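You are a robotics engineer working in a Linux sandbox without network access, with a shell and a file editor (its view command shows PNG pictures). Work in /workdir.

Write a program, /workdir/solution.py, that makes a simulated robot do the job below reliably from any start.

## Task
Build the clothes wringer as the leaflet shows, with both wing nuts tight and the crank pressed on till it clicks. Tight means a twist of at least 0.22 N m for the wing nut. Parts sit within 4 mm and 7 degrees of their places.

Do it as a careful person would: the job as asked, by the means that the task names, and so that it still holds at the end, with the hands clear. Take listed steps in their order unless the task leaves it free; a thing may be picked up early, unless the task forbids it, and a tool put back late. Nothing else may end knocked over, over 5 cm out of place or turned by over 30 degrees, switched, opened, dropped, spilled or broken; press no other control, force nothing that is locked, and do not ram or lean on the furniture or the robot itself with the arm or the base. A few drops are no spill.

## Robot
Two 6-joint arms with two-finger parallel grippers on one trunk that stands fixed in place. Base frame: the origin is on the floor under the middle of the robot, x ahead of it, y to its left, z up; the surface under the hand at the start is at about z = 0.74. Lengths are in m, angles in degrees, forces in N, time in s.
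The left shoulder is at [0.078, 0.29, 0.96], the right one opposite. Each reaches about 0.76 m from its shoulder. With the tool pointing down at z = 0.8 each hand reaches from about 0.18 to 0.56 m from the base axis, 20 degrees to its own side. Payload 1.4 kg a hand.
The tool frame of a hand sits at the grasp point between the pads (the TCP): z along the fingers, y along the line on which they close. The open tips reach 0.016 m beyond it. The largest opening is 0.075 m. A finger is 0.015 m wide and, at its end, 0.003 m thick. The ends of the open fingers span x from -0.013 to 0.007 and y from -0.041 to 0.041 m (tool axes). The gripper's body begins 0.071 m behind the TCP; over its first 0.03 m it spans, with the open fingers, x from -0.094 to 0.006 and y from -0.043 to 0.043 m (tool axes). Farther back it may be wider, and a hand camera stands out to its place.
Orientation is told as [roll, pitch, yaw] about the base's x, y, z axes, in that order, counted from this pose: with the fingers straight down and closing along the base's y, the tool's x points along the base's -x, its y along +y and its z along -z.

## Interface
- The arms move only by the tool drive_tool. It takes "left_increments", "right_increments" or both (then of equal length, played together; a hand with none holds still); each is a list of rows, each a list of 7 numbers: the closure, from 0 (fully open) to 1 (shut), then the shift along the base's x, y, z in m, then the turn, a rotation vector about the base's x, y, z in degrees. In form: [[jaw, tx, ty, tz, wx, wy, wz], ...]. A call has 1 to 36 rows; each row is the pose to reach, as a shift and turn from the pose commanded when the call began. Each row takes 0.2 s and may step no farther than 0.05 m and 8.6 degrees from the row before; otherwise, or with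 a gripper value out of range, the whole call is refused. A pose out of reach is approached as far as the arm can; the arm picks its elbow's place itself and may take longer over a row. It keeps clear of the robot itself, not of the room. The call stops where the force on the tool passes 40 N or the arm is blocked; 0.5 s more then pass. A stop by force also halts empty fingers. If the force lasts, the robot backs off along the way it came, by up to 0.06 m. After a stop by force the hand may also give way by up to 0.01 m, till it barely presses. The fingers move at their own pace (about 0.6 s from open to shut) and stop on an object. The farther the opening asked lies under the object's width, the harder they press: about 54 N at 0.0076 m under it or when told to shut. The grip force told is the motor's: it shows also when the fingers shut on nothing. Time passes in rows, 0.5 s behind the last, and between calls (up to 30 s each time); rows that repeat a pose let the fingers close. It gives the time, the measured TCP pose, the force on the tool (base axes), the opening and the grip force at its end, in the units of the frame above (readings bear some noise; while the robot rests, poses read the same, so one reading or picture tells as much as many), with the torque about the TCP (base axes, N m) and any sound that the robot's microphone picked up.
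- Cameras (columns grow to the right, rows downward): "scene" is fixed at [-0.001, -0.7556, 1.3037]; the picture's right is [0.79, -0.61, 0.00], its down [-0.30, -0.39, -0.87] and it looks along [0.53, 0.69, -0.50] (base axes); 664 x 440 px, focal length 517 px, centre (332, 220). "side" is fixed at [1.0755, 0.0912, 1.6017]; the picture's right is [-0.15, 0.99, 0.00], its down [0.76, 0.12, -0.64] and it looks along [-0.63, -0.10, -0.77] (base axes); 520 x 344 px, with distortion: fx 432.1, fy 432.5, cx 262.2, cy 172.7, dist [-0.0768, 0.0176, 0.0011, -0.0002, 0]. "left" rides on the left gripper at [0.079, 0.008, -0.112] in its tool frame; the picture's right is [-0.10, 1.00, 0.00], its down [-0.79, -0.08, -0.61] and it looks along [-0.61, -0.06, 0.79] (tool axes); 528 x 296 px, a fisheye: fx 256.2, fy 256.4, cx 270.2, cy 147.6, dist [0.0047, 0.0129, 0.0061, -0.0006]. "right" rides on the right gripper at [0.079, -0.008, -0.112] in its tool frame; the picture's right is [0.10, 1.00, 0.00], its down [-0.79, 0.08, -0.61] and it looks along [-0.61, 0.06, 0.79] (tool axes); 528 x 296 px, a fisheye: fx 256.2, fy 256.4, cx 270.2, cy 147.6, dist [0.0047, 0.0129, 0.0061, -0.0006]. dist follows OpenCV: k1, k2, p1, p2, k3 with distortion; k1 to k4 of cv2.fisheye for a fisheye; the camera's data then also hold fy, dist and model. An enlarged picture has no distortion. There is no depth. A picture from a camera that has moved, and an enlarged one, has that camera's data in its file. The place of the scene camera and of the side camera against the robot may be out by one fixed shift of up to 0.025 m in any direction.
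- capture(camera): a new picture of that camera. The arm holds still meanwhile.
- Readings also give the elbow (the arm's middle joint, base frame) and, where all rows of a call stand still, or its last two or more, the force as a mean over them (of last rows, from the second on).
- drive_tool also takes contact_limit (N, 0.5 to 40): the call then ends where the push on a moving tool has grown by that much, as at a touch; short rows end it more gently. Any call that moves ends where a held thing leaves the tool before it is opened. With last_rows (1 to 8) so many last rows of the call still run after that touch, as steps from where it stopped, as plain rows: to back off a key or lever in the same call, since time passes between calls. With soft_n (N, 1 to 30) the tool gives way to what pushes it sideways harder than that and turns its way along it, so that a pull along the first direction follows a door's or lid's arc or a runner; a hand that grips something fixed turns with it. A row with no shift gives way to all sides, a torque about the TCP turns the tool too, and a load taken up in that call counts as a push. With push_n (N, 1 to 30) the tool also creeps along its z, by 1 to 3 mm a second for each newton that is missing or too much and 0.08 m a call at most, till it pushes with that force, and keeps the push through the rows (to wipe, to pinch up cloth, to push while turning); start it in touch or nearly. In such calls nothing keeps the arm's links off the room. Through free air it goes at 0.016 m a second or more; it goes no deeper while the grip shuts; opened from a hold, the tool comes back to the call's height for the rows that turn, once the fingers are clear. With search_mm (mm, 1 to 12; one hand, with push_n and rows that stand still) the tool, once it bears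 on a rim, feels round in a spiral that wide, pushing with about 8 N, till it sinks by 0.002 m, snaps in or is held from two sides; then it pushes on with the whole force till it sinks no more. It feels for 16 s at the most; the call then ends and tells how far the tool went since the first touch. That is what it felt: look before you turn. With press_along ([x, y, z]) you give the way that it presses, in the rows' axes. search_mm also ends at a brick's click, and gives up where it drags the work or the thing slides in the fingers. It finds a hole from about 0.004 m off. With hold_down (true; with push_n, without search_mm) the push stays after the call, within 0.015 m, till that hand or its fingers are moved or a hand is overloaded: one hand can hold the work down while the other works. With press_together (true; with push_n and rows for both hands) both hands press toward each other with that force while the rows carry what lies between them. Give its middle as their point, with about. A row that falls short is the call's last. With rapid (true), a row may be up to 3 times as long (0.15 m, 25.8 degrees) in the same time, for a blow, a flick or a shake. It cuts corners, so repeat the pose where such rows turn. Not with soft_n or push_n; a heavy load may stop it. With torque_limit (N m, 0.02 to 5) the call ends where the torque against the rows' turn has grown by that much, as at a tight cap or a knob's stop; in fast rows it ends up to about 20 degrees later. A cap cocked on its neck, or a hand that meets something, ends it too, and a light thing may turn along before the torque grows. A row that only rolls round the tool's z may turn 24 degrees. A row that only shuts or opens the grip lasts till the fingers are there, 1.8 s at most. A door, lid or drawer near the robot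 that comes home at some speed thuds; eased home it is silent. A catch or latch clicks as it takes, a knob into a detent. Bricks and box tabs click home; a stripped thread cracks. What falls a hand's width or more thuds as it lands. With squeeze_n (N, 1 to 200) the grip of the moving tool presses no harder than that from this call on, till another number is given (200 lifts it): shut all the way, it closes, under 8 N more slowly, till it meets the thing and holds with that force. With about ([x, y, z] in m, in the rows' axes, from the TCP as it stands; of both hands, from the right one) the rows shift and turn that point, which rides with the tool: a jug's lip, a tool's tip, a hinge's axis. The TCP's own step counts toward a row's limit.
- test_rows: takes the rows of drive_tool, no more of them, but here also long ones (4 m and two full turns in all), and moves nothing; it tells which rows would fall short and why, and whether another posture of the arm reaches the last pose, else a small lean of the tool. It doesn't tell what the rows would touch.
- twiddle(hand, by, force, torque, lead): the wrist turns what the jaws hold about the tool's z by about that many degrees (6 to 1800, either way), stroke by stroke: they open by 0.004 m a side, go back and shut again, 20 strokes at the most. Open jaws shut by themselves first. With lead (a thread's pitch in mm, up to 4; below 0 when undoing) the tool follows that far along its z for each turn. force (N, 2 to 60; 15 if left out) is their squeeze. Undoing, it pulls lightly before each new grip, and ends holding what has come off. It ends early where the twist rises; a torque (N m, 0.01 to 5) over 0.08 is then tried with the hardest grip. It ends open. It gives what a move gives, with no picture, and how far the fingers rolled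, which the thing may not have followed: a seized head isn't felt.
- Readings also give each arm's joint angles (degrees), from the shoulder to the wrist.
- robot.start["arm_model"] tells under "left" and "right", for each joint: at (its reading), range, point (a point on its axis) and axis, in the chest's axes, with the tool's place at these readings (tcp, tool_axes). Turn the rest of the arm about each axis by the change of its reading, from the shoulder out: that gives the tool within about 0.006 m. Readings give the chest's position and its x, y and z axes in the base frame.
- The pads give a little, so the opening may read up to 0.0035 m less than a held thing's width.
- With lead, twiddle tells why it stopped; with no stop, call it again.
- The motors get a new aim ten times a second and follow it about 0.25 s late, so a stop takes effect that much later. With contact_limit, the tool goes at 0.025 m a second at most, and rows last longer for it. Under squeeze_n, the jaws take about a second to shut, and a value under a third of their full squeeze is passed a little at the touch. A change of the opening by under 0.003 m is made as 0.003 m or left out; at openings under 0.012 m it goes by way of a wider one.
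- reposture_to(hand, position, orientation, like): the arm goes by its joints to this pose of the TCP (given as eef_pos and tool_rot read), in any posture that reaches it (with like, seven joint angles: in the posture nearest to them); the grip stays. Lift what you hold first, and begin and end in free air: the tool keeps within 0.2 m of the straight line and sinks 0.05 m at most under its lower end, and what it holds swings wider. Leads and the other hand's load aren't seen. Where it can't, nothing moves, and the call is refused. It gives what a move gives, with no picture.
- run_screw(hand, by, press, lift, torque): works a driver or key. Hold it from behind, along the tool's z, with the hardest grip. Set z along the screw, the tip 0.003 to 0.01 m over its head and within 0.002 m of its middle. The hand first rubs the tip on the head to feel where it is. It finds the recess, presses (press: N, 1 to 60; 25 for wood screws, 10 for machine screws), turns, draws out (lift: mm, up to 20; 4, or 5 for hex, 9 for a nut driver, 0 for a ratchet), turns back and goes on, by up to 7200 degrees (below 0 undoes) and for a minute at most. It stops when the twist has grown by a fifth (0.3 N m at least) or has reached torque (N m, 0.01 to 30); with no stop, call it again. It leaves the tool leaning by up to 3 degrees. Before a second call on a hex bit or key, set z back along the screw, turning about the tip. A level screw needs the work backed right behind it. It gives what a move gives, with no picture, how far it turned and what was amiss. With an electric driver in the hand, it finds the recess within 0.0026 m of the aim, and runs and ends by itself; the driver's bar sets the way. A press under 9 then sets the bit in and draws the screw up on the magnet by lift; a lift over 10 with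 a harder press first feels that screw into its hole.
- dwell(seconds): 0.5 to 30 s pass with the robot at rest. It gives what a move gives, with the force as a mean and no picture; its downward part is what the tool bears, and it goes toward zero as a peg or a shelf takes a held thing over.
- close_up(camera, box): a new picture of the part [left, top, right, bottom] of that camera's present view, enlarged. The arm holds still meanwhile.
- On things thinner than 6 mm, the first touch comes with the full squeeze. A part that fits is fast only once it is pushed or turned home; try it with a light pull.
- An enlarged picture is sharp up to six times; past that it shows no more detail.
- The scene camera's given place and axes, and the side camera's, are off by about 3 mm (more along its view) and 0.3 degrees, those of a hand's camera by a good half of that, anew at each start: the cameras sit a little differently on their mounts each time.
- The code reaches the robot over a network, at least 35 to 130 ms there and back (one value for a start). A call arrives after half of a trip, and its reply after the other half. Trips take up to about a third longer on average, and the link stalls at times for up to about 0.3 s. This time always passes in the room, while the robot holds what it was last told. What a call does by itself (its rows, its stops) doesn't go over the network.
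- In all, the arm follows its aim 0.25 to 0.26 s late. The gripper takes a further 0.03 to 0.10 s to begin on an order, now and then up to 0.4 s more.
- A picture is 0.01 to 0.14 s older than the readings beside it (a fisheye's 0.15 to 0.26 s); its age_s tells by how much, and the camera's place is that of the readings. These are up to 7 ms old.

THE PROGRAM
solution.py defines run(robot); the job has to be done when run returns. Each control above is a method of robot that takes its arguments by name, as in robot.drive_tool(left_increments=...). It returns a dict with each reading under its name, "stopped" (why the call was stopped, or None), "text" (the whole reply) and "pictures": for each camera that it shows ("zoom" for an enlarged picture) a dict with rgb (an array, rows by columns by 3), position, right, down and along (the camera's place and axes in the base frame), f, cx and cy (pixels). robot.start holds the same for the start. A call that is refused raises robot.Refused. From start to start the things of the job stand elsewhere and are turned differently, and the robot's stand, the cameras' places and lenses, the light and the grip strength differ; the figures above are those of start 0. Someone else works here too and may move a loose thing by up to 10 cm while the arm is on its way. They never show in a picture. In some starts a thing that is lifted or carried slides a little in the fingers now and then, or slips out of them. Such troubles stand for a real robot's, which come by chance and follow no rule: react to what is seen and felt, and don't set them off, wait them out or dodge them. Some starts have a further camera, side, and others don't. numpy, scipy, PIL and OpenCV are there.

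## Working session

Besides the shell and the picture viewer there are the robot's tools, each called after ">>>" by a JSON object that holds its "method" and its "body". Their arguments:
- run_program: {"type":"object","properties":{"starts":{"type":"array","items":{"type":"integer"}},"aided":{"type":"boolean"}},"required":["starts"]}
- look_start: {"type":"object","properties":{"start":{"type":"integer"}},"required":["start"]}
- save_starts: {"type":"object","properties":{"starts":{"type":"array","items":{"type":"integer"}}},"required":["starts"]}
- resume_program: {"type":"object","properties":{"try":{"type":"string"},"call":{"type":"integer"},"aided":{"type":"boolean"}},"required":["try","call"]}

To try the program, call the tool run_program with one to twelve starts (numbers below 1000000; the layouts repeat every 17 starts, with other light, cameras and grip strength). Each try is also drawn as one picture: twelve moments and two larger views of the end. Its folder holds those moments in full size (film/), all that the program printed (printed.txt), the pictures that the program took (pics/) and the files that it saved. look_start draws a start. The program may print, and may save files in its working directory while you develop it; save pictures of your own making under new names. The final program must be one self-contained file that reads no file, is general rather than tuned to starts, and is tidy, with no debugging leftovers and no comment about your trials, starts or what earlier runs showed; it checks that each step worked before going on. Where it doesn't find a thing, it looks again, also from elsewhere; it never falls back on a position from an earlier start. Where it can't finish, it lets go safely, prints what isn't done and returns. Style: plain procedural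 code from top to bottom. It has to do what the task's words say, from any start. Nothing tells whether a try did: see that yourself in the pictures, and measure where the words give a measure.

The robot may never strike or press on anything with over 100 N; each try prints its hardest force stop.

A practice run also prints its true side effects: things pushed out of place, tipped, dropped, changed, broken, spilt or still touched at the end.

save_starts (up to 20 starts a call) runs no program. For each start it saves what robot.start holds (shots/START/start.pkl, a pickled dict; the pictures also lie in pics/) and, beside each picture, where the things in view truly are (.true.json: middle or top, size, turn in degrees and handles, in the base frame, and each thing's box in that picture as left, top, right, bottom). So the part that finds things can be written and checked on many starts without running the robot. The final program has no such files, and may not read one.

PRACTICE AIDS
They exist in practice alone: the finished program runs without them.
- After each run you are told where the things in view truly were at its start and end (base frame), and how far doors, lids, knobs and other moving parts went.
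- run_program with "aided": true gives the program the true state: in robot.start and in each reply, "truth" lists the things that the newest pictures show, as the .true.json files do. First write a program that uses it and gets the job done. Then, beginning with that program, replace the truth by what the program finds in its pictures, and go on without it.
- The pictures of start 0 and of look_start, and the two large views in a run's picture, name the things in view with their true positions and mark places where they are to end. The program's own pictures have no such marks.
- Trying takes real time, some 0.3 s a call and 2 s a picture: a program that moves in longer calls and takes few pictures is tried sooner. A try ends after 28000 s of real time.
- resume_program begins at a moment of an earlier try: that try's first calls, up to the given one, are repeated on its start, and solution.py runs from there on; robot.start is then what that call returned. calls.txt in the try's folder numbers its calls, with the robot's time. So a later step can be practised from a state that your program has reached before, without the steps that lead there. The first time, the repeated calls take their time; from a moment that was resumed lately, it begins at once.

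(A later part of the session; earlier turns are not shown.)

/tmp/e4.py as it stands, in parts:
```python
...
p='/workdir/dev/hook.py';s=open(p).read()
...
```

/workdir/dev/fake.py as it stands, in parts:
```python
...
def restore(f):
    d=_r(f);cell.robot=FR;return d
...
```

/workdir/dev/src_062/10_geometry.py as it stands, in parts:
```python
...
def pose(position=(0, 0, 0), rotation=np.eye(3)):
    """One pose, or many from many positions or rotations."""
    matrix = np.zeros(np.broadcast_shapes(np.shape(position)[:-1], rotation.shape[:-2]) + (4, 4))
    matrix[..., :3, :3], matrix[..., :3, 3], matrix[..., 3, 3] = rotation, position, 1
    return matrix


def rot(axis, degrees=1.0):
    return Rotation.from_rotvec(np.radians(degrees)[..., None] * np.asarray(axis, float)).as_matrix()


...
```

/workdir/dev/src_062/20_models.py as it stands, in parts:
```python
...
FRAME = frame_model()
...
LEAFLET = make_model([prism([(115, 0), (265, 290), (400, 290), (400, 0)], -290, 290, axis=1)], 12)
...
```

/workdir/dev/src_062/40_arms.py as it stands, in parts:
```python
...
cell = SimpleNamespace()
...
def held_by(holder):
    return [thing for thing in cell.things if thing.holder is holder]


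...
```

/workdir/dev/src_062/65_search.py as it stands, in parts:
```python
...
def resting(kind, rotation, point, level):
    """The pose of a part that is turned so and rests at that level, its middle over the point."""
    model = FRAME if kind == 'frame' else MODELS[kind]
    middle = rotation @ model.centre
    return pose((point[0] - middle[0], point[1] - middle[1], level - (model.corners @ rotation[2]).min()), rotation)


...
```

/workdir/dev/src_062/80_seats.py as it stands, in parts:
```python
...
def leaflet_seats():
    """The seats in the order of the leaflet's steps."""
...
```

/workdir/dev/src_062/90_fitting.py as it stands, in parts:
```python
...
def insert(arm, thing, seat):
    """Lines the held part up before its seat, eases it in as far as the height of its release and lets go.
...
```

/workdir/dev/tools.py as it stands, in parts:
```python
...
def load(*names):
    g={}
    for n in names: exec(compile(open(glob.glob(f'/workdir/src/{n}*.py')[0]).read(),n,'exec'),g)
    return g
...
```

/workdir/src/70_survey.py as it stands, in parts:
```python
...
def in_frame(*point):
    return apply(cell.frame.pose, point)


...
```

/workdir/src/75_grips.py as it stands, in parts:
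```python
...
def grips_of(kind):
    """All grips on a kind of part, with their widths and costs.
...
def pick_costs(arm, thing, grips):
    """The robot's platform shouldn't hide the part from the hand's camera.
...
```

```bash
cd /workdir; ls runs/056_start110 runs/058_start130 runs/062_start143; grep -n -E "feed board:|slipp" runs/056_start110/out.txt | head -30; cat dev/carry.py dev/dry.sh; cat src/75_grips.py
```

```text
runs/056_start110:
calls.txt
film
film.png
out.txt
printed.txt
sag.txt
solution.py

runs/058_start130:
calls.txt
film
film.png
printed.txt
solution.py

runs/062_start143:
calls.txt
film
film.png
pics
printed.txt
solution.py
1429:feed board: the left arm was stopped: stopped in row 6 (left hand): the held thing left the tool; the commanded pose is now the measured one
1431:feed board: the feed board has slipped out of the fingers
1457:feed board: a feed board is missing
1489:feed board: the feed board is not in its seat
1515:feed board: a feed board is missing
1545:feed board: the feed board is not in its seat
# carry.py S a b : dry run, logs where held things are carried
import sys;sys.path.insert(0,'/workdir/dev')
import fake
from fake import *
_f=g['follow']
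def f_follow(arm,postures,pace=.04):
    for th in held_by(arm):
        P=(true_pose(arm,tool_at(arm,np.array(postures)))@th.pose)@np.r_[th.model.centre,1]
        if len(P)>8:
            x=P[:,0]-cell.frame.pose[0,3]
            print(f'CARRY {th.kind:15s} {arm.name:5s} rows {len(P):3d} from {np.round(P[0,:3],2)} to {np.round(P[-1,:3],2)} minx-rel {x.min():.2f} maxz {P[:,2].max():.2f} rows<-.22: {(x<-.22).sum()} <-.26: {(x<-.26).sum()}', 'r21',np.round(P[min(20,len(P)-1),:3],2))
    return _f(arm,postures,pace)
g['follow']=f_follow
f=f'/workdir/ck/{sys.argv[1]}.pkl'
restore(f);cell.seats=leaflet_seats();print('CARRY frame',np.round(cell.frame.pose[:3,3],3))
a,b=map(int,sys.argv[2:4])
for k,seat in enumerate(cell.seats[:b]):
    if k<a:
        th=[t for t in held_by(None) if t.kind==seat.kind][0];th.holder,th.pose,seat.part=cell.frame,seat.place,th;seat.done=True
    else:
        try: g['fill'](seat)
        except Exception: traceback.print_exc(limit=-3,file=sys.stdout);break
#!/bin/bash
# dry.sh a b S1 S2 : dry runs of two layouts
export OMP_NUM_THREADS=1 OPENBLAS_NUM_THREADS=1; a=$1; b=$2; shift; shift
for s in "$@"; do python3 -u /workdir/dev/fake.py $s $a $b > /tmp/f$s.txt 2>&1 & done; wait
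for s in "$@"; do echo "--- $s"; grep -v -E " M | settle|took|ended|sits|push|==" /tmp/f$s.txt | cut -c1-120 | sed -E 's/ +/ /g; s/\[ /[/g'; tail -1 /tmp/f$s.txt; done


# ---------------------------------------------------------------- choosing grips
# A grip is the tool's pose in the part's frame. Grips and the postures that they ask for are given
# costs, which grow as reach, room or hold get scarce and are infinite where these are lacking.

PAD_SPOT, TIP_SPOT, FINGERTIPS = np.array([(-1, 0, 7), (1.5, 0, 11.5), (3, 0, 16)]) * MM
PAD = np.array([(x, 0, z) for z in np.arange(15, -10, -2) for x in np.arange(5.5, 0.9 * (z - 16), -2)]) * MM
SLACK = 3 * MM
STROKE = 80
NUT_TILTS = [shifted(turn(X, tilt), 5.4 * MM * Z) for tilt in (30, -30)]


def pinches(kind):
    """The ways to pinch a part, in mm: the closing axis, the width, the points between the pads and a cost."""
    spokes = [rot(Y, angle) @ X for angle in range(0, 180, 15)]
    if 'bearing' in kind:
        height = {'bottom bearing': 20, 'tall bearing': 45, 'pinned bearing': 18}[kind]
        levels = [level for level in (3, 8, 14, 22, 31, 37, 42) if level <= height] + [height - 2] * (height < 25)
        return [(Y, 27, block((-11, -4, 4, 11), (0,), levels), 0), (X, 37.8, block((0,), (-11.6, 11.6), levels[::2]), 2)]
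    if 'roller' in kind:
        return [(spoke, 44, block((0,), (-20, 0, 20), (0,)) + out * np.cross(spoke, Y), 0) for spoke in spokes for out in (-4, 4)]
    if kind == 'spring':
        return [(rot(X, 90) @ spoke, 16.6, block((0,), (0,), (4, 10, 20.6, 26.6)), 0) for spoke in spokes]
    if kind in PLANKS:
        width, thickness = (56, 12) if kind == 'bridge' else (46, 10)
        inward, middle = width / 2 - 13, (thickness / 2,)
        return [(X, width, block((0,), (-132, -120, -90, -60, -30, 0, 30, 60, 90, 120, 132), (thickness - 3,)), 0),
                (Z, thickness, block((-inward, inward), (-80, -40, 0, 40, 80), middle), 0),
                (Z, thickness, block((-17, -13, 13, 17), (-131, -125, 125, 131), middle), 0)]
    if kind == 'wing nut':
        return [(X, 35.5, block((0,), (0,), (10.5, 13, 16)), 1.5), (Y, 4, block((-13.5, 13.5), (0,), (15, 18)), 0),
                (Y, 15.6, block((0,), (0,), (6, 9)), 0.5), (Z, 11, block((-1, 1), (-5.5, 5.5), (5.5,)), 0)]
    if kind == 'crank':
        return ([(spoke, 21.2, block((0,), (-28, -40), (-54.5,)), spoke[0] ** 2) for spoke in spokes]
                + [(spoke, 21.4, block((0,), (4, 9), (0,)), 0) for spoke in spokes[::2]]
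                + [(Y, 5.7, block((0,), (-2.8,), (-22, -30)), 0), (X, 21, block((0,), (-2.8,), (-18, -30)), 0)])
    return [(X, 0.8, block((-49.6, 49.6), (-60, -40, -20, 0, 20, 40, 60), (13, 16)), 0)]


@cache
def grips_of(kind):
    """All grips on a kind of part, with their widths and costs.

    For the hand's camera to make a part out, the fingers shouldn't hide a nut, nor should a plank lie right before the lens.
    """
    model, eye = MODELS[kind], cell.arms[0].mount[:3, 3] * (1, 0, 1)
    solid = make_model([corners / MM for corners in model.pieces], 1.2 if kind == 'wing nut' else 9)
    rows = []
    for axis, width, points, cost in pinches(kind):
        first = unit(np.cross(axis, Y if abs(axis[1]) < 0.5 and kind != 'spring' else Z))
        rotations = [rot(axis, angle) @ np.column_stack([np.cross(side * axis, first), side * axis, first])
                     for side in (1, -1) for angle in range(0, 360, 10)]
        spots = [PAD_SPOT] + (kind in ('wing nut', 'spring')) * [TIP_SPOT]
        poses = np.array([pose(point * MM - rotation @ spot, rotation) for spot in spots for point in points for rotation in rotations])
        touch = np.minimum(*(distances(solid, apply(poses, PAD + side * (width / 2 - 0.4) * MM * Y), MM) < 0.3 * MM
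                             for side in (1, -1)))
        area = 4 * touch.sum(1) + 1e-9
        middle = apply(inverse(poses), model.centre[None])[:, 0] - 4 * touch @ PAD / area[:, None]
        costs = cost + 50 / area + (np.linalg.norm(middle, axis=1) / (0.02 if 'roller' in kind else 0.08)) ** 2
        if kind == 'wing nut':
            points = apply(inverse(poses), model.points[::20]).reshape(-1, 3)
            unseen = screened(gripper(width * MM)[:2], eye, points).reshape(len(poses), -1)
            costs += 12 * (unseen.mean(1) - 0.3).clip(0)
        if kind in PLANKS:
            costs += 5 * (distances(model, apply(poses, [eye])[:, 0], 0.03) < 0.025)
        free = clearance(gripper(width * MM + 2 * SLACK), poses, [(solid, np.eye(4))], SLACK) > SLACK - MM
        free &= clearance(gripper(width * MM + 3 * MM)[:2], poses, [(solid, np.eye(4))], SLACK) > 1.3 * MM
        rows += [(place, width * MM, cost) for place, cost, good in zip(poses, costs, free & (area > 25)) if good]
    return SimpleNamespace(**dict(zip(('poses', 'widths', 'costs'), map(np.array, zip(*rows)))))


def some_of(grips, index):
    return SimpleNamespace(poses=grips.poses[index], widths=grips.widths[index], costs=grips.costs[index])


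def grip_on(thing):
    """The present grip on a held part, as a set of one."""
    return SimpleNamespace(poses=inverse(thing.pose)[None], widths=np.array([thing.width]), costs=np.zeros(1))


def symmetries(kind):
    """The motions that leave a part the same as far as its use goes."""
    if kind in ('crank', 'grey roller'):
        ends = [np.eye(4)]
    else:
        ends = [np.eye(4), turn(X if kind == 'spring' else Z, 180)]
    if 'roller' in kind or kind == 'spring':
        spins = [turn(Z if kind == 'spring' else Y, angle) for angle in range(0, 360, 15)]
    elif kind == 'wing nut':
        spins = [turn(Z, angle) for angle in range(0, 180, 10)]
    else:
        spins = [np.eye(4), turn(X, 180)] if kind == 'tall bearing' else [np.eye(4)]
    middle = pose(MODELS[kind].centre * Z * (kind != 'crank'))
    return np.array([middle @ end @ spin @ inverse(middle) for end in ends for spin in spins])


def reach_costs(arm, tools, motions=()):
    """What it costs the arm to reach the tool poses, and these after each of the motions."""
    room = np.min([leeway(postures_for(arm, motion @ tools)) for motion in [np.eye(4), *motions]], axis=0)
    return np.where(room > 2, 8 / (room.clip(2) + 1), np.inf)


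def room_costs(tools, widths, obstacles, floor):
    """What the gripper's nearness to the obstacles and the floor costs, with its jaws a little wider than the widths."""
    _, some, back = np.unique(np.column_stack([np.round(tools.reshape(-1, 16), 4) + 0.0, widths]), axis=0,
                              return_index=True, return_inverse=True)
    tools, widths, room = tools[some], widths[some], np.zeros(len(some))
    for width in np.unique(widths):
        index = np.flatnonzero(widths == width)
        parts = gripper(width + 2 * SLACK)
        room[index] = np.minimum(2 * (height_of(parts[:2], tools[index]) - floor) + MM,
                                 (height_of(parts[2:], tools[index]) - cell.table - BOARD) / 2)
        for movers, share, least in ((parts[:2], 1, 0), (parts[2:], 0.5, 4 * MM), (gripper(width)[:2], 1, 0)):
            index = index[room[index] > 0]
            room[index] = np.minimum(room[index], share * (clearance(movers, tools[index], obstacles, 8 * MM / share + least) - least))
    return np.where(room > 0, 6 * MM / (room.clip(0) + MM), np.inf)[back.ravel()]


def costs_at(arm, grips, places, obstacles, floor, motions=(), extra=0.0):
    """The costs of the grips (rows) on a part at each of the places (columns).

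    Without motions to make there, the hand comes along its own axis and leaves upward. Poses that were tried in vain cost more.
    """
    tools = (places[None] @ grips.poses[:, None]).reshape(-1, 4, 4)
    costs = reach_costs(arm, tools, motions or (pose(-0.045 * tools[:, :3, 2]), pose(0.04 * Z)))
    costs += (extra + np.zeros((len(grips.poses), len(places)))).ravel()
    index = np.flatnonzero(costs < np.inf)
    costs[index] += room_costs(tools[index], np.repeat(grips.widths, len(places))[index], obstacles, floor)
    index = np.flatnonzero(costs < costs.min(initial=np.inf) + 12)
    links = link_poses(arm, postures_for(arm, tools[index]))
    room = np.minimum(clearance([(WRIST, np.eye(4))], links[4], obstacles), room_over_stand(links) - MM)
    costs[index] += np.interp(room, (0, 2 * MM, 0.012), (1e6, 3, 0))
    costs[costs > 1e3] = np.inf
    for tried in arm.tried:
        costs[index] += 2 * (np.linalg.norm((tools[index] - tried)[:, :3] * (1, 1, 1, 15), axis=(1, 2)) < 0.6)
    return costs.reshape(len(grips.poses), len(places))


def obstacles_for(thing):
    return bodies_of(other for other in cell.things if other is not thing and other.holder not in cell.arms) + cell.fixtures


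def floor_under(model, place):
    return np.clip(apply(place, model.corners)[:, 2].min(), cell.table, cell.table + BOARD)


def pick_costs(arm, thing, grips):
    """The robot's platform shouldn't hide the part from the hand's camera.

    A nut that rests on one wing would flip over if it were squeezed by its wings' ends.
    """
    place = place_of(thing)
    flips = (thing.kind == 'wing nut' and abs(place[2, 0]) > 0.18) & (grips.widths > 0.03)
    eyes = apply(place @ grips.poses, [arm.mount[:3, 3] - 0.03 * Z])[:, 0]
    costs = np.where(flips, np.inf, grips.costs) + 5 * hidden(STAND, apply(place, thing.model.centre) - 0.015 * X, eyes)
    return costs + costs_at(arm, grips, place[None], obstacles_for(thing), floor_under(thing.model, place))[:, 0]


def seat_costs(arm, thing, grips, seat):
    """For each grip, the least cost of bringing the part to its seat, its pose there and the height at which to let go.

    A nut's cost is the highest along its first stroke.
    """
    options = [(seat.place @ lean @ symmetry, cost, height) for lean, cost, height in seat.releases for symmetry in symmetries(thing.kind)]
    goals, extras, heights = map(np.array, zip(*options))
    costs = np.full((len(grips.poses), len(options)), np.inf)
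    way = cell.frame.pose[:3, :3] @ seat.way
    for height in np.unique(heights):
        columns = np.flatnonzero(heights == height)
        rows = np.flatnonzero(costs.min(1) > extras[columns].min() + 2)
        costs[np.ix_(rows, columns)] = costs_at(
            arm, some_of(grips, rows), shifted(cell.frame.pose @ goals[columns], -height * way), obstacles_for(thing),
            cell.table, [pose(-way * (seat.mouth + 0.015 - height))], extras[columns])
    if thing.kind == 'wing nut':
        costs = np.max([np.roll(costs, angle // 10, axis=1) for angle in range(0, STROKE + 1, 10)], axis=0)
    return costs.min(1), goals[costs.argmin(1)], heights[costs.argmin(1)]


def likely(costs, count):
    """The indices of up to so many of the cheaper entries, varied but with the very cheapest."""
    order = np.argsort(costs)
    order = order[costs[order] < min(costs.min() + 3, 1e3)]
    return order[np.unique((np.linspace(0, 1, count) ** 1.5 * (len(order) - 1)).astype(int))] if len(order) else order


def stages(thing):
    """The poses in which a small part can be set down with most room: on the parts board, a nut also where large parts lay."""
    grid = block((-33, -15, 5, 30), range(-135, 140, 15), (0,)) * MM
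    spots = [apply(other.home, y * Y) for other in held_by(cell.frame) for y in (-0.06, 0.06)
             if thing.kind == 'wing nut' and other.kind in ('drip pan', 'cream roller')]
    count = 4 + len(spots)
    spots += [spot for other in cell.things if other.kind == 'parts board' for spot in apply(other.pose, grid)]
    if thing.kind not in SMALL_PARTS or not spots:
        return np.zeros((0, 4, 4))
    spots, places = np.array(spots) * (1, 1, 0) + (cell.table + 0.018) * Z, []
    room = np.min([distances(model, apply(inverse(place), spots), 0.05) for model, place in parts_known(but=thing)], axis=0)
    for _ in range(count):
        spot = spots[room.argmax()]
        places += [resting(thing.kind, rest, spot, cell.table + BOARD) for rest in turned([UPRIGHT], 0, 360, 30) if room.max() > 0.028]
        room[np.linalg.norm(spots - spot, axis=1) < 0.08] = 0
    return np.array(places).reshape(-1, 4, 4)


def near_limit():
    """How near to the robot a part may be handled: no nearer than the parts are laid out, for there the table ends."""
    return cell.frame.pose[0, 3] - 0.24


def meeting_places(thing):
    """The poses in free air in which a part can go from one hand to the other."""
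    rolls = range(0, 360, 45) if thing.kind == 'crank' or thing.kind in SMALL_PARTS else (0, 45, -45)
    places = np.array([pose(point, rotation) @ pose(-thing.model.centre)
                       for point in block(max(0.3, near_limit()) + np.array([0, 0.08]), (-0.1, 0, 0.1), (cell.table + 0.15, cell.table + 0.27))
                       for rotation in turned([rot(Y, roll) for roll in rolls], 0, 360, 30)])
    return places[clearance([(thing.model, np.eye(4))], places, obstacles_for(thing), 0.04) > 0.035]


def onward_costs(thing, seat):
    """For each arm, what each grip on the part costs from when it is taken until the part is in its seat.

    An arm that can't reach the seat of a large part may still hold the part while the other takes a better grip.
    """
    grips = grips_of(thing.kind)
    onward = {arm.name: grips.costs + seat_costs(arm, thing, grips, seat)[0] for arm in cell.arms}
    for arm in cell.arms:
        if thing.kind in LARGE_PARTS and onward[arm.name].min() == np.inf:
            index = likely(grips.costs, 40)
            onward[arm.name][index] = grips.costs[index] + ways_by_hand(arm, thing, some_of(grips, index), onward)[0]
    return onward


def ways_by_stage(arm, thing, grips, onward):
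    """For each grip, the least cost of setting the part down and taking it anew, and where to do so.

    A nut may be let go tilted, for it falls onto its foot.
    """
    places, obstacles, floor = stages(thing), obstacles_for(thing), cell.table + BOARD
    after = np.full(len(places), np.inf)
    for taker in cell.arms if len(places) else ():
        index = likely(onward[taker.name], 150)
        costs = costs_at(taker, some_of(grips_of(thing.kind), index), places, obstacles, floor)
        after = np.vstack([after, costs + onward[taker.name][index, None]]).min(0)
    if not (after < np.inf).any():
        return np.full(len(grips.poses), np.inf), None
    if thing.kind == 'wing nut':
        places = np.vstack([places] + [places @ tilt for tilt in NUT_TILTS])
        after = np.r_[after, after + 1, after + 1]
    costs = costs_at(arm, grips, places, obstacles, floor, extra=after + 2.5)
    return costs.min(1), places[costs.argmin(1)]


def ways_by_hand(arm, thing, grips, onward):
    """For each grip, the least cost of passing the part to the other hand, where to do so and that hand's grip."""
    taker, places, obstacles = other_arm(arm), meeting_places(thing), obstacles_for(thing)
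    index = likely(onward[taker.name], 60)
    if not len(index):
        return np.full(len(grips.poses), np.inf), None, None
    takes = some_of(grips_of(thing.kind), index)
    given = costs_at(arm, grips, places, obstacles, cell.table + 0.02, extra=5 * (places[:, 2, 3] - cell.table))
    taken = costs_at(taker, takes, places, obstacles, cell.table + 0.02) + onward[taker.name][index, None]
    costs, choices = [], []
    for grip, width, give in zip(grips.poses, grips.widths, given):
        giver = [(model, grip @ pose(-back * Z) @ offset) for model, offset in gripper(width + 0.012) for back in (0, 0.035)]
        room = np.min([clearance(gripper(takes.widths.max() + 0.016), takes.poses @ pose(-back * Z), giver, 0.03)
                       for back in (0, 0.025, 0.05)], axis=0)
        total = give + taken + np.where(room > 5 * MM, 0.03 / room.clip(MM), np.inf)[:, None]
        for _ in range(8):
            j, k = np.unravel_index(total.argmin(), total.shape)
            if total[j, k] == np.inf or arms_pass(arm, places[k] @ grip, places[k] @ takes.poses[j]):
                break
            total[np.linalg.norm(takes.poses[:, :3, :3] - takes.poses[j, :3, :3], axis=(1, 2)) < 0.5, k] = np.inf
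        else:
            total[j, k] = np.inf
        costs.append(total[j, k] + (1 if thing.kind in LARGE_PARTS else 5))
        choices.append((j, k))
    return np.array(costs), places[[k for _, k in choices]], [some_of(takes, [j]) for j, _ in choices]


def arms_pass(arm, tool, other_tool):
    """Whether the wrists and forearms stay clear while the other hand comes along its axis to its pose."""
    ours = arm_bodies(arm, tool, 0.03)
    for back in (0, 0.05):
        theirs = arm_bodies(other_arm(arm), other_tool @ pose(-back * Z), 0.03)
        if min(clearance(a[4:], np.eye(4)[None], b, 0.03)[0] for a, b in ((ours, theirs), (theirs, ours))) < 0.023:
            return False
    return True


def choose_pick(things, seat):
    """The arm, the part and the grip with which the seat is filled at the least cost."""
    options = []
    for thing in things:
        grips, onward = grips_of(thing.kind), onward_costs(thing, seat)
        for arm in cell.arms:
            picks = pick_costs(arm, thing, grips)
            total = picks + onward[arm.name] - grips.costs
            index = likely(picks, 150)
            if len(index) and total.min() > picks.min() + 6:
                total[index] = np.minimum(total[index], picks[index] + ways_by_stage(arm, thing, some_of(grips, index), onward)[0])
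            index = likely(picks, 30)
            if len(index) and total.min() > picks.min() + (5 if thing.kind in LARGE_PARTS else 14):
                total[index] = np.minimum(total[index], picks[index] + ways_by_hand(arm, thing, some_of(grips, index), onward)[0])
            total = np.minimum(total, picks + 100)
            options.append((total.min(), thing, arm, total.argmin()))
    cost, thing, arm, index = min(options, key=lambda option: option[0])
    if cost == np.inf:
        if thing.model.size < 0.1 and times_lost(thing.kind, middle_of(thing)):
            nudge(thing)
        lose(thing, 'is out of reach where it seems to lie')
    return arm, thing, some_of(grips, [index])
```

```bash
cd /workdir; cat dev/fake.py; sed -n 1405,1432p runs/056_start110/out.txt | cut -c1-170; grep -n "LEAFLET" src/*.py; python3 - <<'E'
import glob,json
for s in range(17):
    fs=glob.glob(f'/workdir/shots/{s}/pics/*scene.true.json')+glob.glob(f'/workdir/shots/{s}/*scene*.true.json')
    if not fs: continue
    T=json.load(open(fs[0])); T=T if isinstance(T,list) else T.get('things',T)
    print(s,[(t['name'],[round(x,3) for x in t.get('centre',t.get('middle',[0]))]) for t in T if 'frame' in t['name'] or 'leaf' in t['name']])
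E
```

```text
# fake.py CKFILE [first last] : kinematic dry run of the planner from a checkpoint
import sys;sys.path.insert(0,'/workdir/dev')
from tools import *
g=everything();globals().update(g)
def f_drive(arm,commands,pace=.04,**o):
    motor=arm.joints;n=0
    for a,b in zip([arm.command]+list(commands),commands):
        l,an=gap(a,b);n+=int(max(l/pace,an/min(7.5,400*pace)))+1
    for j in joints_for(arm,np.array(commands))-arm.sag: motor=motor.clip(j-LAG,j+LAG)
    follow_play(arm,commands);arm.command=commands[-1]
    if leeway(motor)<-1: log('  !! leeway',motor)
    arm.joints=motor;arm.reading=tool_at(arm,motor);arm.width=arm.opening if arm.opening>0 else FK.width
    DEV.calls+=1;DEV.t+=.2*n+.7
FK=SimpleNamespace(width=0)
g['drive']=f_drive
def f_snap(arm,*a): DEV.calls+=1;DEV.t+=.5;return SimpleNamespace(arm=arm)
g['find_spin']=g['find_side']=lambda *a:None;g['snap']=f_snap;g['observe']=lambda *a,**k:True;g['checkpoint']=lambda t:log('==',t,f'cpu {time.process_time():.0f}')
g['more_hooks']()
_t=g['take']
def f_take(arm,thing,grip,*a,**k): FK.width=grip.widths[0];return _t(arm,thing,grip,*a,**k)
g['take']=f_take
FR=SimpleNamespace(Refused=ZeroDivisionError)
def f_tighten(seat): seat.done=True
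g['tighten']=lambda s:None;g['sits']=lambda *a:True;g['slide_on']=lambda *a:True;g['push']=lambda *a:setattr(cell,'sounds','snap'*(a[0].side<0)) or True;g['regain_frame']=lambda:None;g['start_thread']=lambda *a:True
_r=restore
def restore(f):
    d=_r(f);cell.robot=FR;return d
if __name__=='__main__':
    f=sys.argv[1];f=f if '/' in f else f'/workdir/ck/{f}.pkl'
    restore(f);cell.seats=leaflet_seats()
    a,b=(map(int,sys.argv[2:4]) if len(sys.argv)>3 else (0,17))
    for k,seat in enumerate(cell.seats[:b]):
        if k<a:
            th=[t for t in held_by(None) if t.kind==seat.kind][0];th.holder,th.pose,seat.part=cell.frame,seat.place,th;seat.done=True
        else:
            try: g['fill'](seat)
            except Exception: traceback.print_exc(limit=-3,file=sys.stdout);dump(dict(cell=vars(cell)),'/tmp/fail.pkl');break
[927 1766s]   swing 53 55.1 34.6 [ 3.9  1.3 -0.3] [-0.05 -0.01  0.18]
[928 1767s]   swing 50 51.8 34.6 [ 2.6 -0.1 -0.6] [-0.02  0.    0.29]
[929 1768s]   swing 47 48.5 34.6 [ 5.2  1.2 -2.1] [0.02 0.07 0.32]
[930 1769s]   swing 43 45.4 34.6 [ 4.9  1.7 -1.6] [-0.02  0.02  0.37]
[931 1770s]   swing 40 42.5 34.3 [ 2.9 -0.1  2.3] [-0.12  0.13  0.39]
[933 1771s]  fit r wing nut 0.44 n87 x18 e-4 [-6.5  7.3  4.3] [ 0.   0.1 12.1]
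[933 1771s]  fit r wing nut 0.36 n74 x6 e-6 [-4.5  8.5  0.5] [  0.4   0.3 -16.8]
[933 1771s]  fit r wing nut 0.78 n67 x13 e20 [ 2.8  1.8 -0.7] [ 0.1  0.4 35.2]
[933 1771s]  fit r wing nut 0.78 n67 x1 e24 [ 0.2  1.6 -0.5] [0.  0.3 5.8]
[933 1771s]  fit r wing nut 0.77 n68 x6 e22 [-1.   2.  -0.7] [ -0.1   0.2 -23.9]
[933 1771s]  fit r wing nut 0.74 n87 x20 e21 [-0.9  4.9 -0.3] [  0.4  -0.9 -44.7]
[933 1771s]  fit r wing nut 0.78 n67 x1 e24 [ 0.2  1.6 -0.5] [0.  0.3 5.8]
[933 1771s]  fit r wing nut 0.78 n67 x1 e24 [ 0.2  1.6 -0.5] [0.  0.3 5.8]
[933 1771s]  fit r frame 0.67 n66 x1 e16 [-0.   0.3 -0.4] [-0.1  0.1  0.1]
[937 1779s]  fit l frame 0.70 n77 x1 e22 [ 1.6 -1.5  0.8] [0.2 0.2 0.5]
[937 1779s] == CK wing nut wall 4310 cpu 565
[938 1790s] TAKE l feed board [-62.3 379.2  26.3] w46 tilt40 yaw-1 [0. 0. 7.]
[941 1795s]  fit l feed board 0.77 n124 x3 e42 [ 7.5  0.3 -5.3] [ 0.2 -0.2 -0.6]
[943 1798s]  fit l feed board 0.72 n144 x2 e43 [ 7.5 -0.4  0.2] [ 0.2  0.3 -0. ]
[945 1800s]  fit l feed board 0.72 n135 x1 e40 [ 2.6 -0.6  0. ] [ 0.4 -0.  -0.2]
[947 1803s]  took 45.4  [ 0.  -0.8 -0.9] [-0.3  0.   0. ]
[949 1805s]  fit l feed board 0.75 n128 x9 e39 [0.2 1.7 0.7] [ 0.3 -0.2  0.1]
[949 1805s] PASS [310.3  -1.8 886.6] [-11.78  43.95  28.43] tilt58 yaw-100
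[950 1811s] STOPPED stopped in row 6 (left hand): the held thing left the tool; the commanded pose is now the measured one
feed board: the left arm was stopped: stopped in row 6 (left hand): the held thing left the tool; the commanded pose is now the measured one
[950 1811s] RECOVER
feed board: the feed board has slipped out of the fingers
[951 1812s] RECOVER
src/20_models.py:145:LEAFLET = make_model([prism([(115, 0), (265, 290), (400, 290), (400, 0)], -290, 290, axis=1)], 12)
src/70_survey.py:36:            cell.fixtures.append((LEAFLET, cell.frame.pose))
0 [('wringer frame', [0.555, 0.01, 0.843])]
1 [('wringer frame', [0.555, -0.04, 0.843])]
2 [('wringer frame', [0.605, 0.06, 0.843])]
3 [('wringer frame', [0.555, 0.01, 0.843])]
4 [('wringer frame', [0.555, -0.09, 0.843])]
5 [('wringer frame', [0.455, 0.01, 0.843])]
6 [('wringer frame', [0.505, -0.09, 0.843])]
7 [('wringer frame', [0.605, -0.04, 0.843])]
8 [('wringer frame', [0.555, 0.11, 0.843])]
9 [('wringer frame', [0.455, -0.04, 0.843])]
10 [('wringer frame', [0.505, 0.06, 0.843])]
11 [('wringer frame', [0.555, -0.09, 0.843])]
12 [('wringer frame', [0.505, -0.04, 0.843])]
13 [('wringer frame', [0.505, -0.04, 0.843])]
14 [('wringer frame', [0.455, 0.11, 0.843])]
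15 [('wringer frame', [0.505, -0.09, 0.843])]
16 [('wringer frame', [0.555, 0.11, 0.843])]
```

View /workdir/runs/056_start110/film.png

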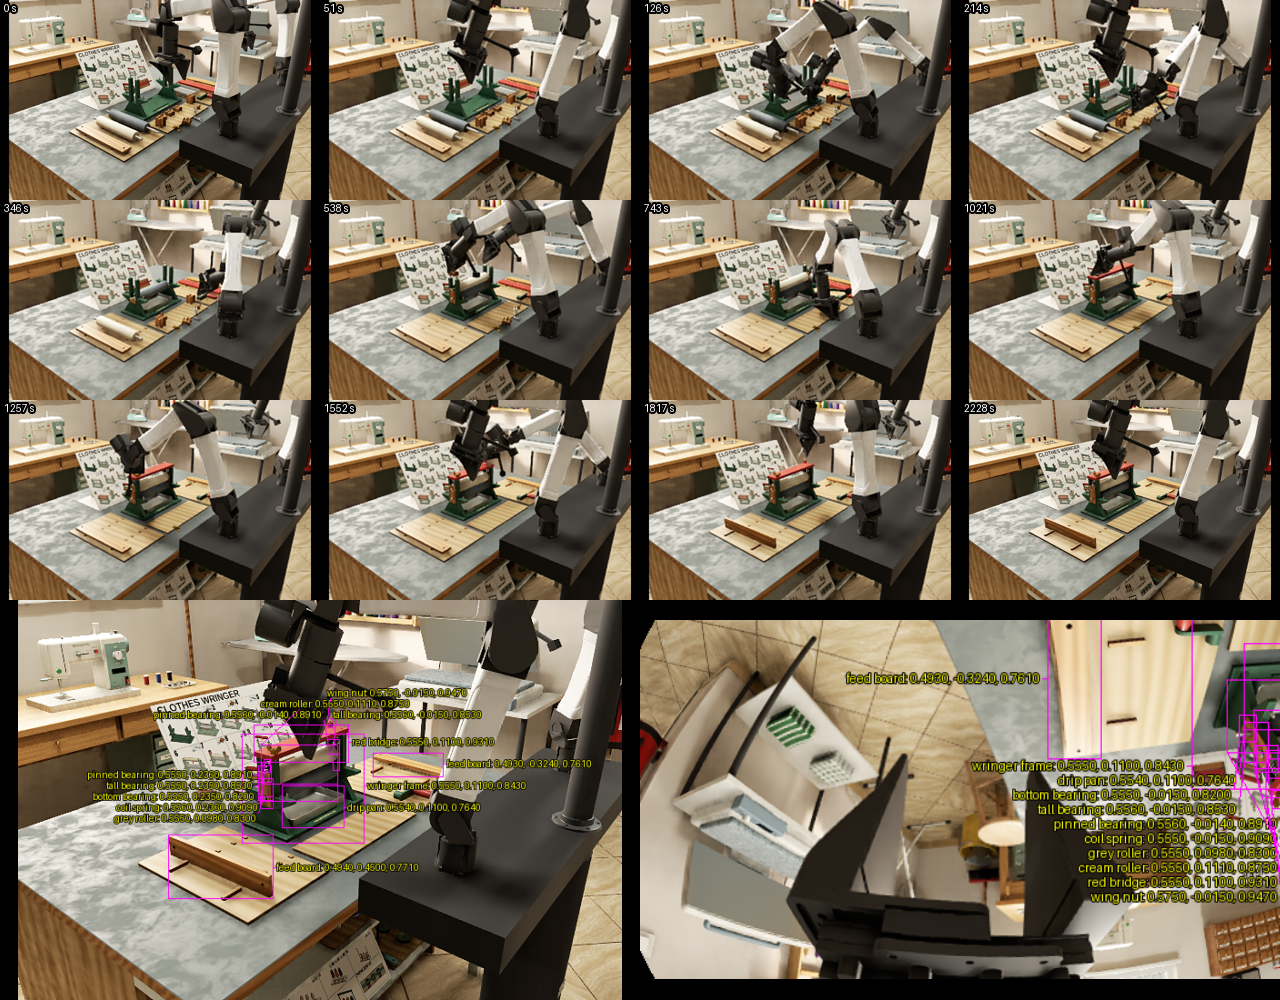

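```bash
cd /workdir; cat > dev/behind.py <<'E'
# behind.py S : can a plank that lies behind the frame be picked and seen?
import sys;sys.path.insert(0,'/workdir/dev')
import fake
from fake import *
restore(f'/workdir/ck/{sys.argv[1]}.pkl');cell.seats=leaflet_seats()
for seat in cell.seats[:14]:
    th=[t for t in held_by(None) if t.kind==seat.kind][0];th.holder,th.pose,seat.part=cell.frame,seat.place,th;seat.done=True
b=[t for t in held_by(None) if t.kind=='feed board'][0]
print('frame',cell.frame.pose[:3,3].round(3),'frame bounds',FRAME.corners.min(0).round(3),FRAME.corners.max(0).round(3))
for x,y,yaw in((.115,.032,-6),(.11,0,0),(.11,.08,0),(.11,-.08,0)):
    b.pose=resting('feed board',rot(Z,yaw),in_frame(x,y,0),cell.table)
    grips=grips_of('feed board')
    print(x,y,[ (arm.name,np.round(pick_costs(arm,b,grips).min(),1)) for arm in cell.arms])
    keep=cell.fixtures;cell.fixtures=[(m,p@pose(0.02*X)) if m is LEAFLET else (m,p) for m,p in keep]
    print('   leaflet 2 cm back',[ (arm.name,np.round(pick_costs(arm,b,grips).min(),1)) for arm in cell.arms]);cell.fixtures=keep
E
export OMP_NUM_THREADS=1; for s in 7 0; do python3 dev/behind.py $s > /tmp/b$s.txt 2>&1 & done; wait; for s in 6 9; do python3 dev/behind.py $s > /tmp/b$s.txt 2>&1 & done; wait; tail -n 12 /tmp/b7.txt /tmp/b0.txt /tmp/b6.txt /tmp/b9.txt
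```

```text
==> /tmp/b7.txt <==
frame [ 0.6  -0.04  0.74] frame bounds [-0.07 -0.15  0.  ] [0.07 0.15 0.21]
0.115 0.032 [('left', np.float64(inf)), ('right', np.float64(inf))]
   leaflet 2 cm back [('left', np.float64(inf)), ('right', np.float64(inf))]
0.11 0 [('left', np.float64(inf)), ('right', np.float64(inf))]
   leaflet 2 cm back [('left', np.float64(inf)), ('right', np.float64(inf))]
0.11 0.08 [('left', np.float64(inf)), ('right', np.float64(inf))]
   leaflet 2 cm back [('left', np.float64(inf)), ('right', np.float64(inf))]
0.11 -0.08 [('left', np.float64(inf)), ('right', np.float64(inf))]
   leaflet 2 cm back [('left', np.float64(inf)), ('right', np.float64(inf))]

==> /tmp/b0.txt <==
frame [0.56 0.01 0.74] frame bounds [-0.07 -0.15  0.  ] [0.07 0.15 0.21]
0.115 0.032 [('left', np.float64(inf)), ('right', np.float64(inf))]
   leaflet 2 cm back [('left', np.float64(inf)), ('right', np.float64(inf))]
0.11 0 [('left', np.float64(inf)), ('right', np.float64(inf))]
   leaflet 2 cm back [('left', np.float64(inf)), ('right', np.float64(inf))]
0.11 0.08 [('left', np.float64(inf)), ('right', np.float64(inf))]
   leaflet 2 cm back [('left', np.float64(inf)), ('right', np.float64(inf))]
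0.11 -0.08 [('left', np.float64(inf)), ('right', np.float64(inf))]
   leaflet 2 cm back [('left', np.float64(inf)), ('right', np.float64(inf))]

==> /tmp/b6.txt <==
frame [ 0.51 -0.08  0.74] frame bounds [-0.07 -0.15  0.  ] [0.07 0.15 0.21]
0.115 0.032 [('left', np.float64(inf)), ('right', np.float64(inf))]
   leaflet 2 cm back [('left', np.float64(inf)), ('right', np.float64(inf))]
0.11 0 [('left', np.float64(inf)), ('right', np.float64(inf))]
   leaflet 2 cm back [('left', np.float64(inf)), ('right', np.float64(inf))]
0.11 0.08 [('left', np.float64(inf)), ('right', np.float64(inf))]
   leaflet 2 cm back [('left', np.float64(inf)), ('right', np.float64(inf))]
0.11 -0.08 [('left', np.float64(inf)), ('right', np.float64(inf))]
   leaflet 2 cm back [('left', np.float64(inf)), ('right', np.float64(inf))]

==> /tmp/b9.txt <==
frame [ 0.45 -0.03  0.74] frame bounds [-0.07 -0.15  0.  ] [0.07 0.15 0.21]
0.115 0.032 [('left', np.float64(inf)), ('right', np.float64(inf))]
   leaflet 2 cm back [('left', np.float64(inf)), ('right', np.float64(inf))]
0.11 0 [('left', np.float64(inf)), ('right', np.float64(inf))]
   leaflet 2 cm back [('left', np.float64(inf)), ('right', np.float64(inf))]
0.11 0.08 [('left', np.float64(inf)), ('right', np.float64(inf))]
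   leaflet 2 cm back [('left', np.float64(inf)), ('right', np.float64(inf))]
0.11 -0.08 [('left', np.float64(inf)), ('right', np.float64(inf))]
   leaflet 2 cm back [('left', np.float64(inf)), ('right', np.float64(inf))]
```

```bash
cd /workdir; for d in runs/062_* runs/058_*; do echo "== $d $(tail -1 $d/calls.txt | cut -c1-30)"; grep -v "was stopped: stopped in row.*left the tool" $d/printed.txt | cut -c1-140; done
```

```text
== runs/062_start138 1444 2679.7 s drive_tool
cream roller: the cream roller has slipped out of the fingers
wing nut: the wing nut has slipped out of the fingers
wing nut: the wing nut is not where it was
wing nut: something holds the wing nut back
crank: the crank has slipped out of the fingers
crank: the right arm fell short of its goal
crank: the right arm fell short of its goal
The wringer is built.
== runs/062_start140 1131 2037.8 s drive_tool
The wringer is built.
== runs/062_start141 1140 2124.4 s drive_tool
pinned bearing: the pinned bearing sits amiss
The wringer is built.
== runs/062_start143 1367 2920.5 s drive_tool
tall bearing: the tall bearing has slipped out of the fingers
cream roller: the cream roller has slipped out of the fingers
wing nut: the wing nut has slipped out of the fingers
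wing nut: the wing nut is out of reach where it seems to lie
wing nut: the wing nut is out of reach where it seems to lie
feed board: the feed board has slipped out of the fingers
feed board: a feed board is missing
feed board: the feed board is not in its seat
feed board: a feed board is missing
The wringer is built.
== runs/062_start144 1140 2123.7 s drive_tool
bridge: the bridge is not seen in the hand
The wringer is built.
== runs/062_start146 1127 2060.2 s drive_tool
drip pan: the drip pan has slipped out of the fingers
The wringer is built.
== runs/062_start147 1127 2142.6 s drive_tool
wing nut: the right arm was stopped: a pose was out of reach
feed board: the feed board has slipped out of the fingers
The wringer is built.
== runs/062_start148 1201 2306.1 s drive_tool
bottom bearing: the bottom bearing is not where it was
wing nut: the wing nut is out of reach where it seems to lie
crank: no clear way for the right arm
crank: the crank sits amiss
The wringer is built.
== runs/062_start149 1124 2093.9 s drive_tool
The wringer is built.
== runs/062_start150 1090 1992.8 s drive_tool
pinned bearing: the pinned bearing sits amiss
spring: the right arm was stopped: a pose was out of reach
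The wringer is built.
== runs/062_start151 1142 2148.4 s drive_tool
bridge: the bridge is not where it was
feed board: the right arm was stopped: a pose was out of reach
crank: the right arm was stopped: a pose was out of reach
The wringer is built.
== runs/062_start152 1142 2034.2 s drive_tool
tall bearing: the tall bearing is not where it was
The wringer is built.
== runs/058_start121 1746 4445.4 s drive_tool
wing nut: the wing nut is not in its seat
wing nut: a wing nut is missing
wing nut: the wing nut is not in its seat
wing nut: a wing nut is missing
wing nut: the wing nut is not in its seat
wing nut: the wing nut is out of reach where it seems to lie
wing nut: a wing nut is missing
wing nut: the wing nut is not in its seat
wing nut: a wing nut is missing
wing nut: the wing nut is not in its seat
wing nut: a wing nut is missing
Giving up: the wing nut could not be fitted
Not done: wing nut, feed board, feed board, crank
== runs/058_start130 1186 2356.3 s drive_tool
feed board: the feed board has slipped out of the fingers
feed board: the feed board was missed by the fingers, which shut to 0 mm
feed board: the feed board was missed by the fingers, which shut to 0 mm
feed board: the feed board is not where it was
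feed board: a feed board is missing
feed board: the feed board is not in its seat
feed board: a feed board is missing
Giving up: the feed board could not be fitted
Not done: feed board, feed board, crank
== runs/058_start132 1062 1918.2 s drive_tool
spring: the spring is not where it was
The wringer is built.
== runs/058_start133 1074 1927.7 s drive_tool
spring: the right arm was stopped: a pose was out of reach
The wringer is built.
== runs/058_start134 1060 1834.5 s drive_tool
The wringer is built.
== runs/058_start135 1222 2074.2 s drive_tool
drip pan: the drip pan has slipped out of the fingers
wing nut: the wing nut has slipped out of the fingers
The wringer is built.
== runs/058_start136 1220 2253.2 s drive_tool
drip pan: the drip pan has slipped out of the fingers
crank: the crank is not where it was
crank: the crank has slipped out of the fingers
The wringer is built.
== runs/058_start137 1224 2133.9 s drive_tool
drip pan: the drip pan has slipped out of the fingers
feed board: the feed board has slipped out of the fingers
The wringer is built.
== runs/058_start139 1147 2007.5 s drive_tool
The wringer is built.
== runs/058_start142 1294 2327.2 s drive_tool
spring: the spring was missed by the fingers, which shut to 0 mm
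spring: the spring has shifted in the fingers
The wringer is built.
== runs/058_start145 1098 1919.1 s drive_tool
bottom bearing: the bottom bearing was missed by the fingers, which shut to 0 mm
The wringer is built.
== runs/058_start95 1133 1975.2 s drive_tool
bridge: the bridge is not seen in the hand
feed board: the left arm was stopped: a pose was out of reach
The wringer is built.
```

```bash
cd /workdir; cat dev/sub.py; cat src/88_nuts.py src/89_crank.py
```

```text
import glob
def sub(p,*pairs):
    p=glob.glob('/workdir/src/'+p+'*')[0] if '/' not in p else p
    s=open(p).read()
    for a,b in pairs:
        assert s.count(a)==1,(a,s.count(a))
        s=s.replace(a,b)
    open(p,'w').write(s)
def redef(p,name,new):
    """replace top-level def name by new text"""
    import re
    p=glob.glob('/workdir/src/'+p+'*')[0];s=open(p).read()
    m=re.search(r'^(@cache\n)?def '+name+r'\(.*?(?=^\n\n\S|\Z)',s,re.S|re.M);assert m,name
    open(p,'w').write(s[:m.start()]+new.strip('\n')+'\n'+s[m.end():])


# ---------------------------------------------------------------- turning the wing nuts
# The studs are out of reach for an upright hand, so a nearly level hand swings about them in quarter turns.
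# It holds the nut by the wings' ends and along the wings by turns.

PITCH = MM
TIGHT = 0.37
SWING_OPENING = 0.052


def swing_pose(nut, heading):
    """The tool's pose for holding a nut on its stud, for one heading of the hand or many."""
    return pose(place_of(nut)[:3, 3], rot(Z, heading)) @ tool_pose((2 * MM, 0, 14.5 * MM), 70)


def heading_of(arm):
    along = true_pose(arm)[:3, 2]
    return np.degrees(np.arctan2(along[1], along[0]))


def swing_end(arm, nut):
    """The heading at which the strokes end, so that they lie in the middle of the hand's room."""
    headings = np.arange(-120, 121, 5)
    tools = swing_pose(nut, headings)
    free = reach_costs(arm, tools, [pose(0.03 * Z)]) < 1.5
    free &= clearance(gripper(SWING_OPENING)[2:], tools, surroundings(arm), 0.02) > 0.012
    if free.sum() < 20:
        raise RuntimeError('there is no room to turn the wing nut')
    return max(headings[free].min(), headings[free].mean() - 50)


def swing(arm, nut, heading, **options):
    start = heading_of(arm)
    return work(arm, swing_pose(nut, np.linspace(start, heading, int(abs(heading - start) / 7.2) + 2))[1:], **options)


def look_at_nut(arm, nut, doubt):
    """Measures a nut on its stud, however its wings stand. Tells whether it is there."""
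    def evidence(yaw):
        nut.pose = expected @ turn(Z, yaw)
        take_up(nut, doubt, (0.5, 0.5, 10))
        return fit_in(view, nut, cell.doubt).evidence

    view, expected = snap(arm, middle_of(nut), 0.045), nut.pose
    evidence(max(range(-90, 90, 30), key=evidence))
    seen = observe(view, nut, 0)
    observe(view, cell.frame, 6, bold=False)
    return seen


def follow_nut(arm, seat, slide):
    """Measures a nut that is known to be on its stud, while the frame may have slid by so much under the hand."""
    nut = seat.part
    nut.pose = pose((*seat.place[:2, 3], nut.pose[2, 3]), rot(Z, yaw_of(nut.pose)))
    cell.doubt[FRAME_ERRORS, FRAME_ERRORS] += spread_of((slide, slide, 0), (0, 0, 100 * slide))
    return look_at_nut(arm, nut, np.array([0.2, 0.2, 0.4]) * MM)


def stroke(arm, nut, end):
    """Grips the nut and turns it toward a heading, in small steps once it bears. Tells whether it got tight."""
    set_jaws(arm, 0)
    start, width, bearing = heading_of(arm), arm.width, False
    for _ in range(25):
        if bearing:
            stopped = swing(arm, nut, heading_of(arm) - 5)
        else:
            stopped = swing(arm, nut, end, torque_limit=0.25)
        twist = arm.torque[2] * (not stopped)
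        bearing = stopped or twist > 0.15
        if twist > TIGHT or heading_of(arm) < end + 4 or arm.width < width - 1.2 * MM:
            break
    turned_by = heading_of(arm) - start
    nut.pose = shifted(nut.pose @ turn(Z, turned_by), turned_by / 360 * PITCH * Z)
    set_jaws(arm, SWING_OPENING)
    return twist > TIGHT


def tighten(seat):
    def next_heading():
        return end + 15 + (yaw_of(place_of(nut)) + 3 - end - 15) % 90

    nut, arm = seat.part, cell.arms[int(seat.place[1, 3] < 0)]
    park(other_arm(arm))
    set_jaws(arm, SWING_OPENING)
    end = swing_end(arm, nut)
    travel(arm, shifted(swing_pose(nut, next_heading()), 0.02 * Z))
    follow_nut(arm, seat, MM)
    glide(arm, swing_pose(nut, next_heading()), pace=0.007)
    for _ in range(45):
        seen = follow_nut(arm, seat, MM) or follow_nut(arm, seat, 5 * MM)
        if abs(next_heading() - heading_of(arm)) > 3:
            swing(arm, nut, next_heading())
        if not seen or stroke(arm, nut, end):
            break
        swing(arm, nut, next_heading())
    else:
        seen = False
    tight = seen and nut.pose[2, 3] < seat.place[2, 3] + 2 * MM and follow_nut(arm, seat, 4 * MM)
    let_go(arm, SWING_OPENING)
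    cell.doubt += upset(cell.frame) / 4
    if not tight:
        raise RuntimeError('the wing nut is not tight')
    regain_frame()


def start_thread(arm, seat, tool):
    """Gives the held nut its first quarter turn. Tells whether it then withstands a light pull."""
    work(arm, [about(cell.frame.pose @ seat.place, turn(Z, -angle)) @ tool for angle in np.linspace(0, STROKE, 13)[1:]])
    height = arm.reading[2, 3]
    drive(arm, [shifted(arm.command, 0.01 * Z)] * 2, 0.004)
    caught = arm.reading[2, 3] < height + 3 * MM
    if caught:
        drive(arm, [shifted(arm.command, -0.008 * Z)], 0.004)
    return caught


# ---------------------------------------------------------------- pressing the crank on
# The right hand's shut fingertips push on the crank's hub while the left hand's hold the frame against them.

HUB_BACK = np.array([0, -5.7, -2]) * MM
CHEEK = np.array([0, 134.7, 50]) * MM


def find_shaft(seat):
    """Moves the crank's seat onto the grey roller's axis, which has some play in the frame."""
    arm, roller = cell.arms[1], next(thing for thing in cell.things if thing.kind == 'grey roller')
    park(other_arm(arm))
    roller.pose = pose(89.2 * MM * Z)
    take_up(roller, np.array([1.5, 2.5, 0.7]) * MM, (0.2, 0.01, 0.5))
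    tip = in_frame(0, -0.155, 0.09)
    for leans, bearings in (((30, 40, 20), (260, 240, 220)), ((70, 60, 50), (220, 200, 240))):
        if look_from(arm, tip, 0.2, directions(leans, bearings)):
            view = snap(arm, tip, 0.06)
            observe(view, cell.frame, 6)
            observe(view, roller)
    seat.place[[0, 2], 3] = apply(roller.pose, -0.168 * Y)[[0, 2]]
    cell.sounds = ''


def push_pose(arm, point, force):
    """The tool pose, as nearly in line with the force as reach and room allow, with which to push on a point."""
    tools = np.array([tool_pose(point, tilt, yaw_of(cell.frame.pose) - arm.side * yaw, roll) @ pose(-FINGERTIPS)
                      for tilt in range(40, 91, 5) for yaw in range(30, 101, 5) for roll in range(-180, 180, 15)])
    joints = postures_for(arm, tools)
    room = np.minimum.reduce([leeway(joints), leeway(joints + yielding(arm, joints, point, force)),
                              leeway(postures_for(arm, shifted(tools, -0.03 * unit(force))))])
    merits = 40 * tools[:, :3, 2] @ unit(force) - 30 / room.clip(0.1)
    for index in np.argsort(-merits)[:(room > 3).sum()]:
        if room_along(arm, postures_for(arm, shifted(tools[[index]], -0.015 * unit(force))), 0)[0] > 0.009:
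            return tools[index]
    raise RuntimeError(f'the {arm.name} hand has no room to push')


def touch(arm, thing, spot, force, give=0.0):
    """Sets the shut fingertips on a spot of the frame or the subject, ready to push with up to that force.

    They go on by as much as the thing will give without force. Returns the point at which they are aimed.
    """
    def tool(away):
        return pose(apply(place_of(thing), spot) - away * unit(force), rotation) @ pose(-FINGERTIPS)

    set_jaws(arm, 0)
    rotation = push_pose(arm, apply(place_of(thing), spot), force)[:3, :3]
    travel(arm, tool(0.025))
    for away in (0.012, 0.007, 0.007, 0.007):
        view = snap(arm, apply(place_of(thing), spot), 0.07)
        seen = observe(view, cell.frame, 6)
        if not (seen if thing is cell.frame else observe(view, thing)):
            raise RuntimeError(f'the {thing.kind} is not seen before the fingertips')
        if gap(true_pose(arm), tool(0.007))[0] < 2 * MM:
            break
        settle(arm, tool(away), unit(force), 0.006)
    work(arm, [tool(0), tool(-give)], 0.004)
    return apply(tool(-give), FINGERTIPS)


def push(arm, point, force):
    """Pushes on a point with the fingertips, and leads them back if they wander. Tells whether they may push on."""
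    stray = np.cross(unit(force), np.cross(apply(true_pose(arm), FINGERTIPS) - point, unit(force)))
    if np.linalg.norm(stray) > 0.012:
        return False
    arm.thrusts = [(FINGERTIPS, force)]
    stopped = drive(arm, [shifted(arm.command, stray.clip(-2 * MM, 2 * MM) - stray)] * 3, 0.008)
    return not stopped and np.linalg.norm(arm.force) < 33


def clicked():
    return 'snap' in cell.sounds or 'click' in cell.sounds


def press_crank(seat):
    left, right = cell.arms
    way = cell.frame.pose[:3, 1]
    if not clicked():
        cheek = touch(left, cell.frame, CHEEK, -16 * way)
        take_up(seat.part, 1.5 * MM, 3)
        hub = touch(right, seat.part, HUB_BACK, 30 * way, max(level_of(seat.part, seat) - 2 * MM, 0))
        leaning = unit(3 * way + true_pose(right)[:3, 2])
        pushes = [(left, cheek, -force * way) for force in (6, 12)] + [(right, hub, force * leaning) for force in range(3, 34, 3)]
        for arm, point, force in pushes:
            if not push(arm, point, force) or clicked():
                break
        for arm in (right, left):
            relax(arm)
            glide(arm, shifted(true_pose(arm), 0.03 * arm.side * way), pace=0.008)
    if not clicked():
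        raise RuntimeError('the crank did not click')
```

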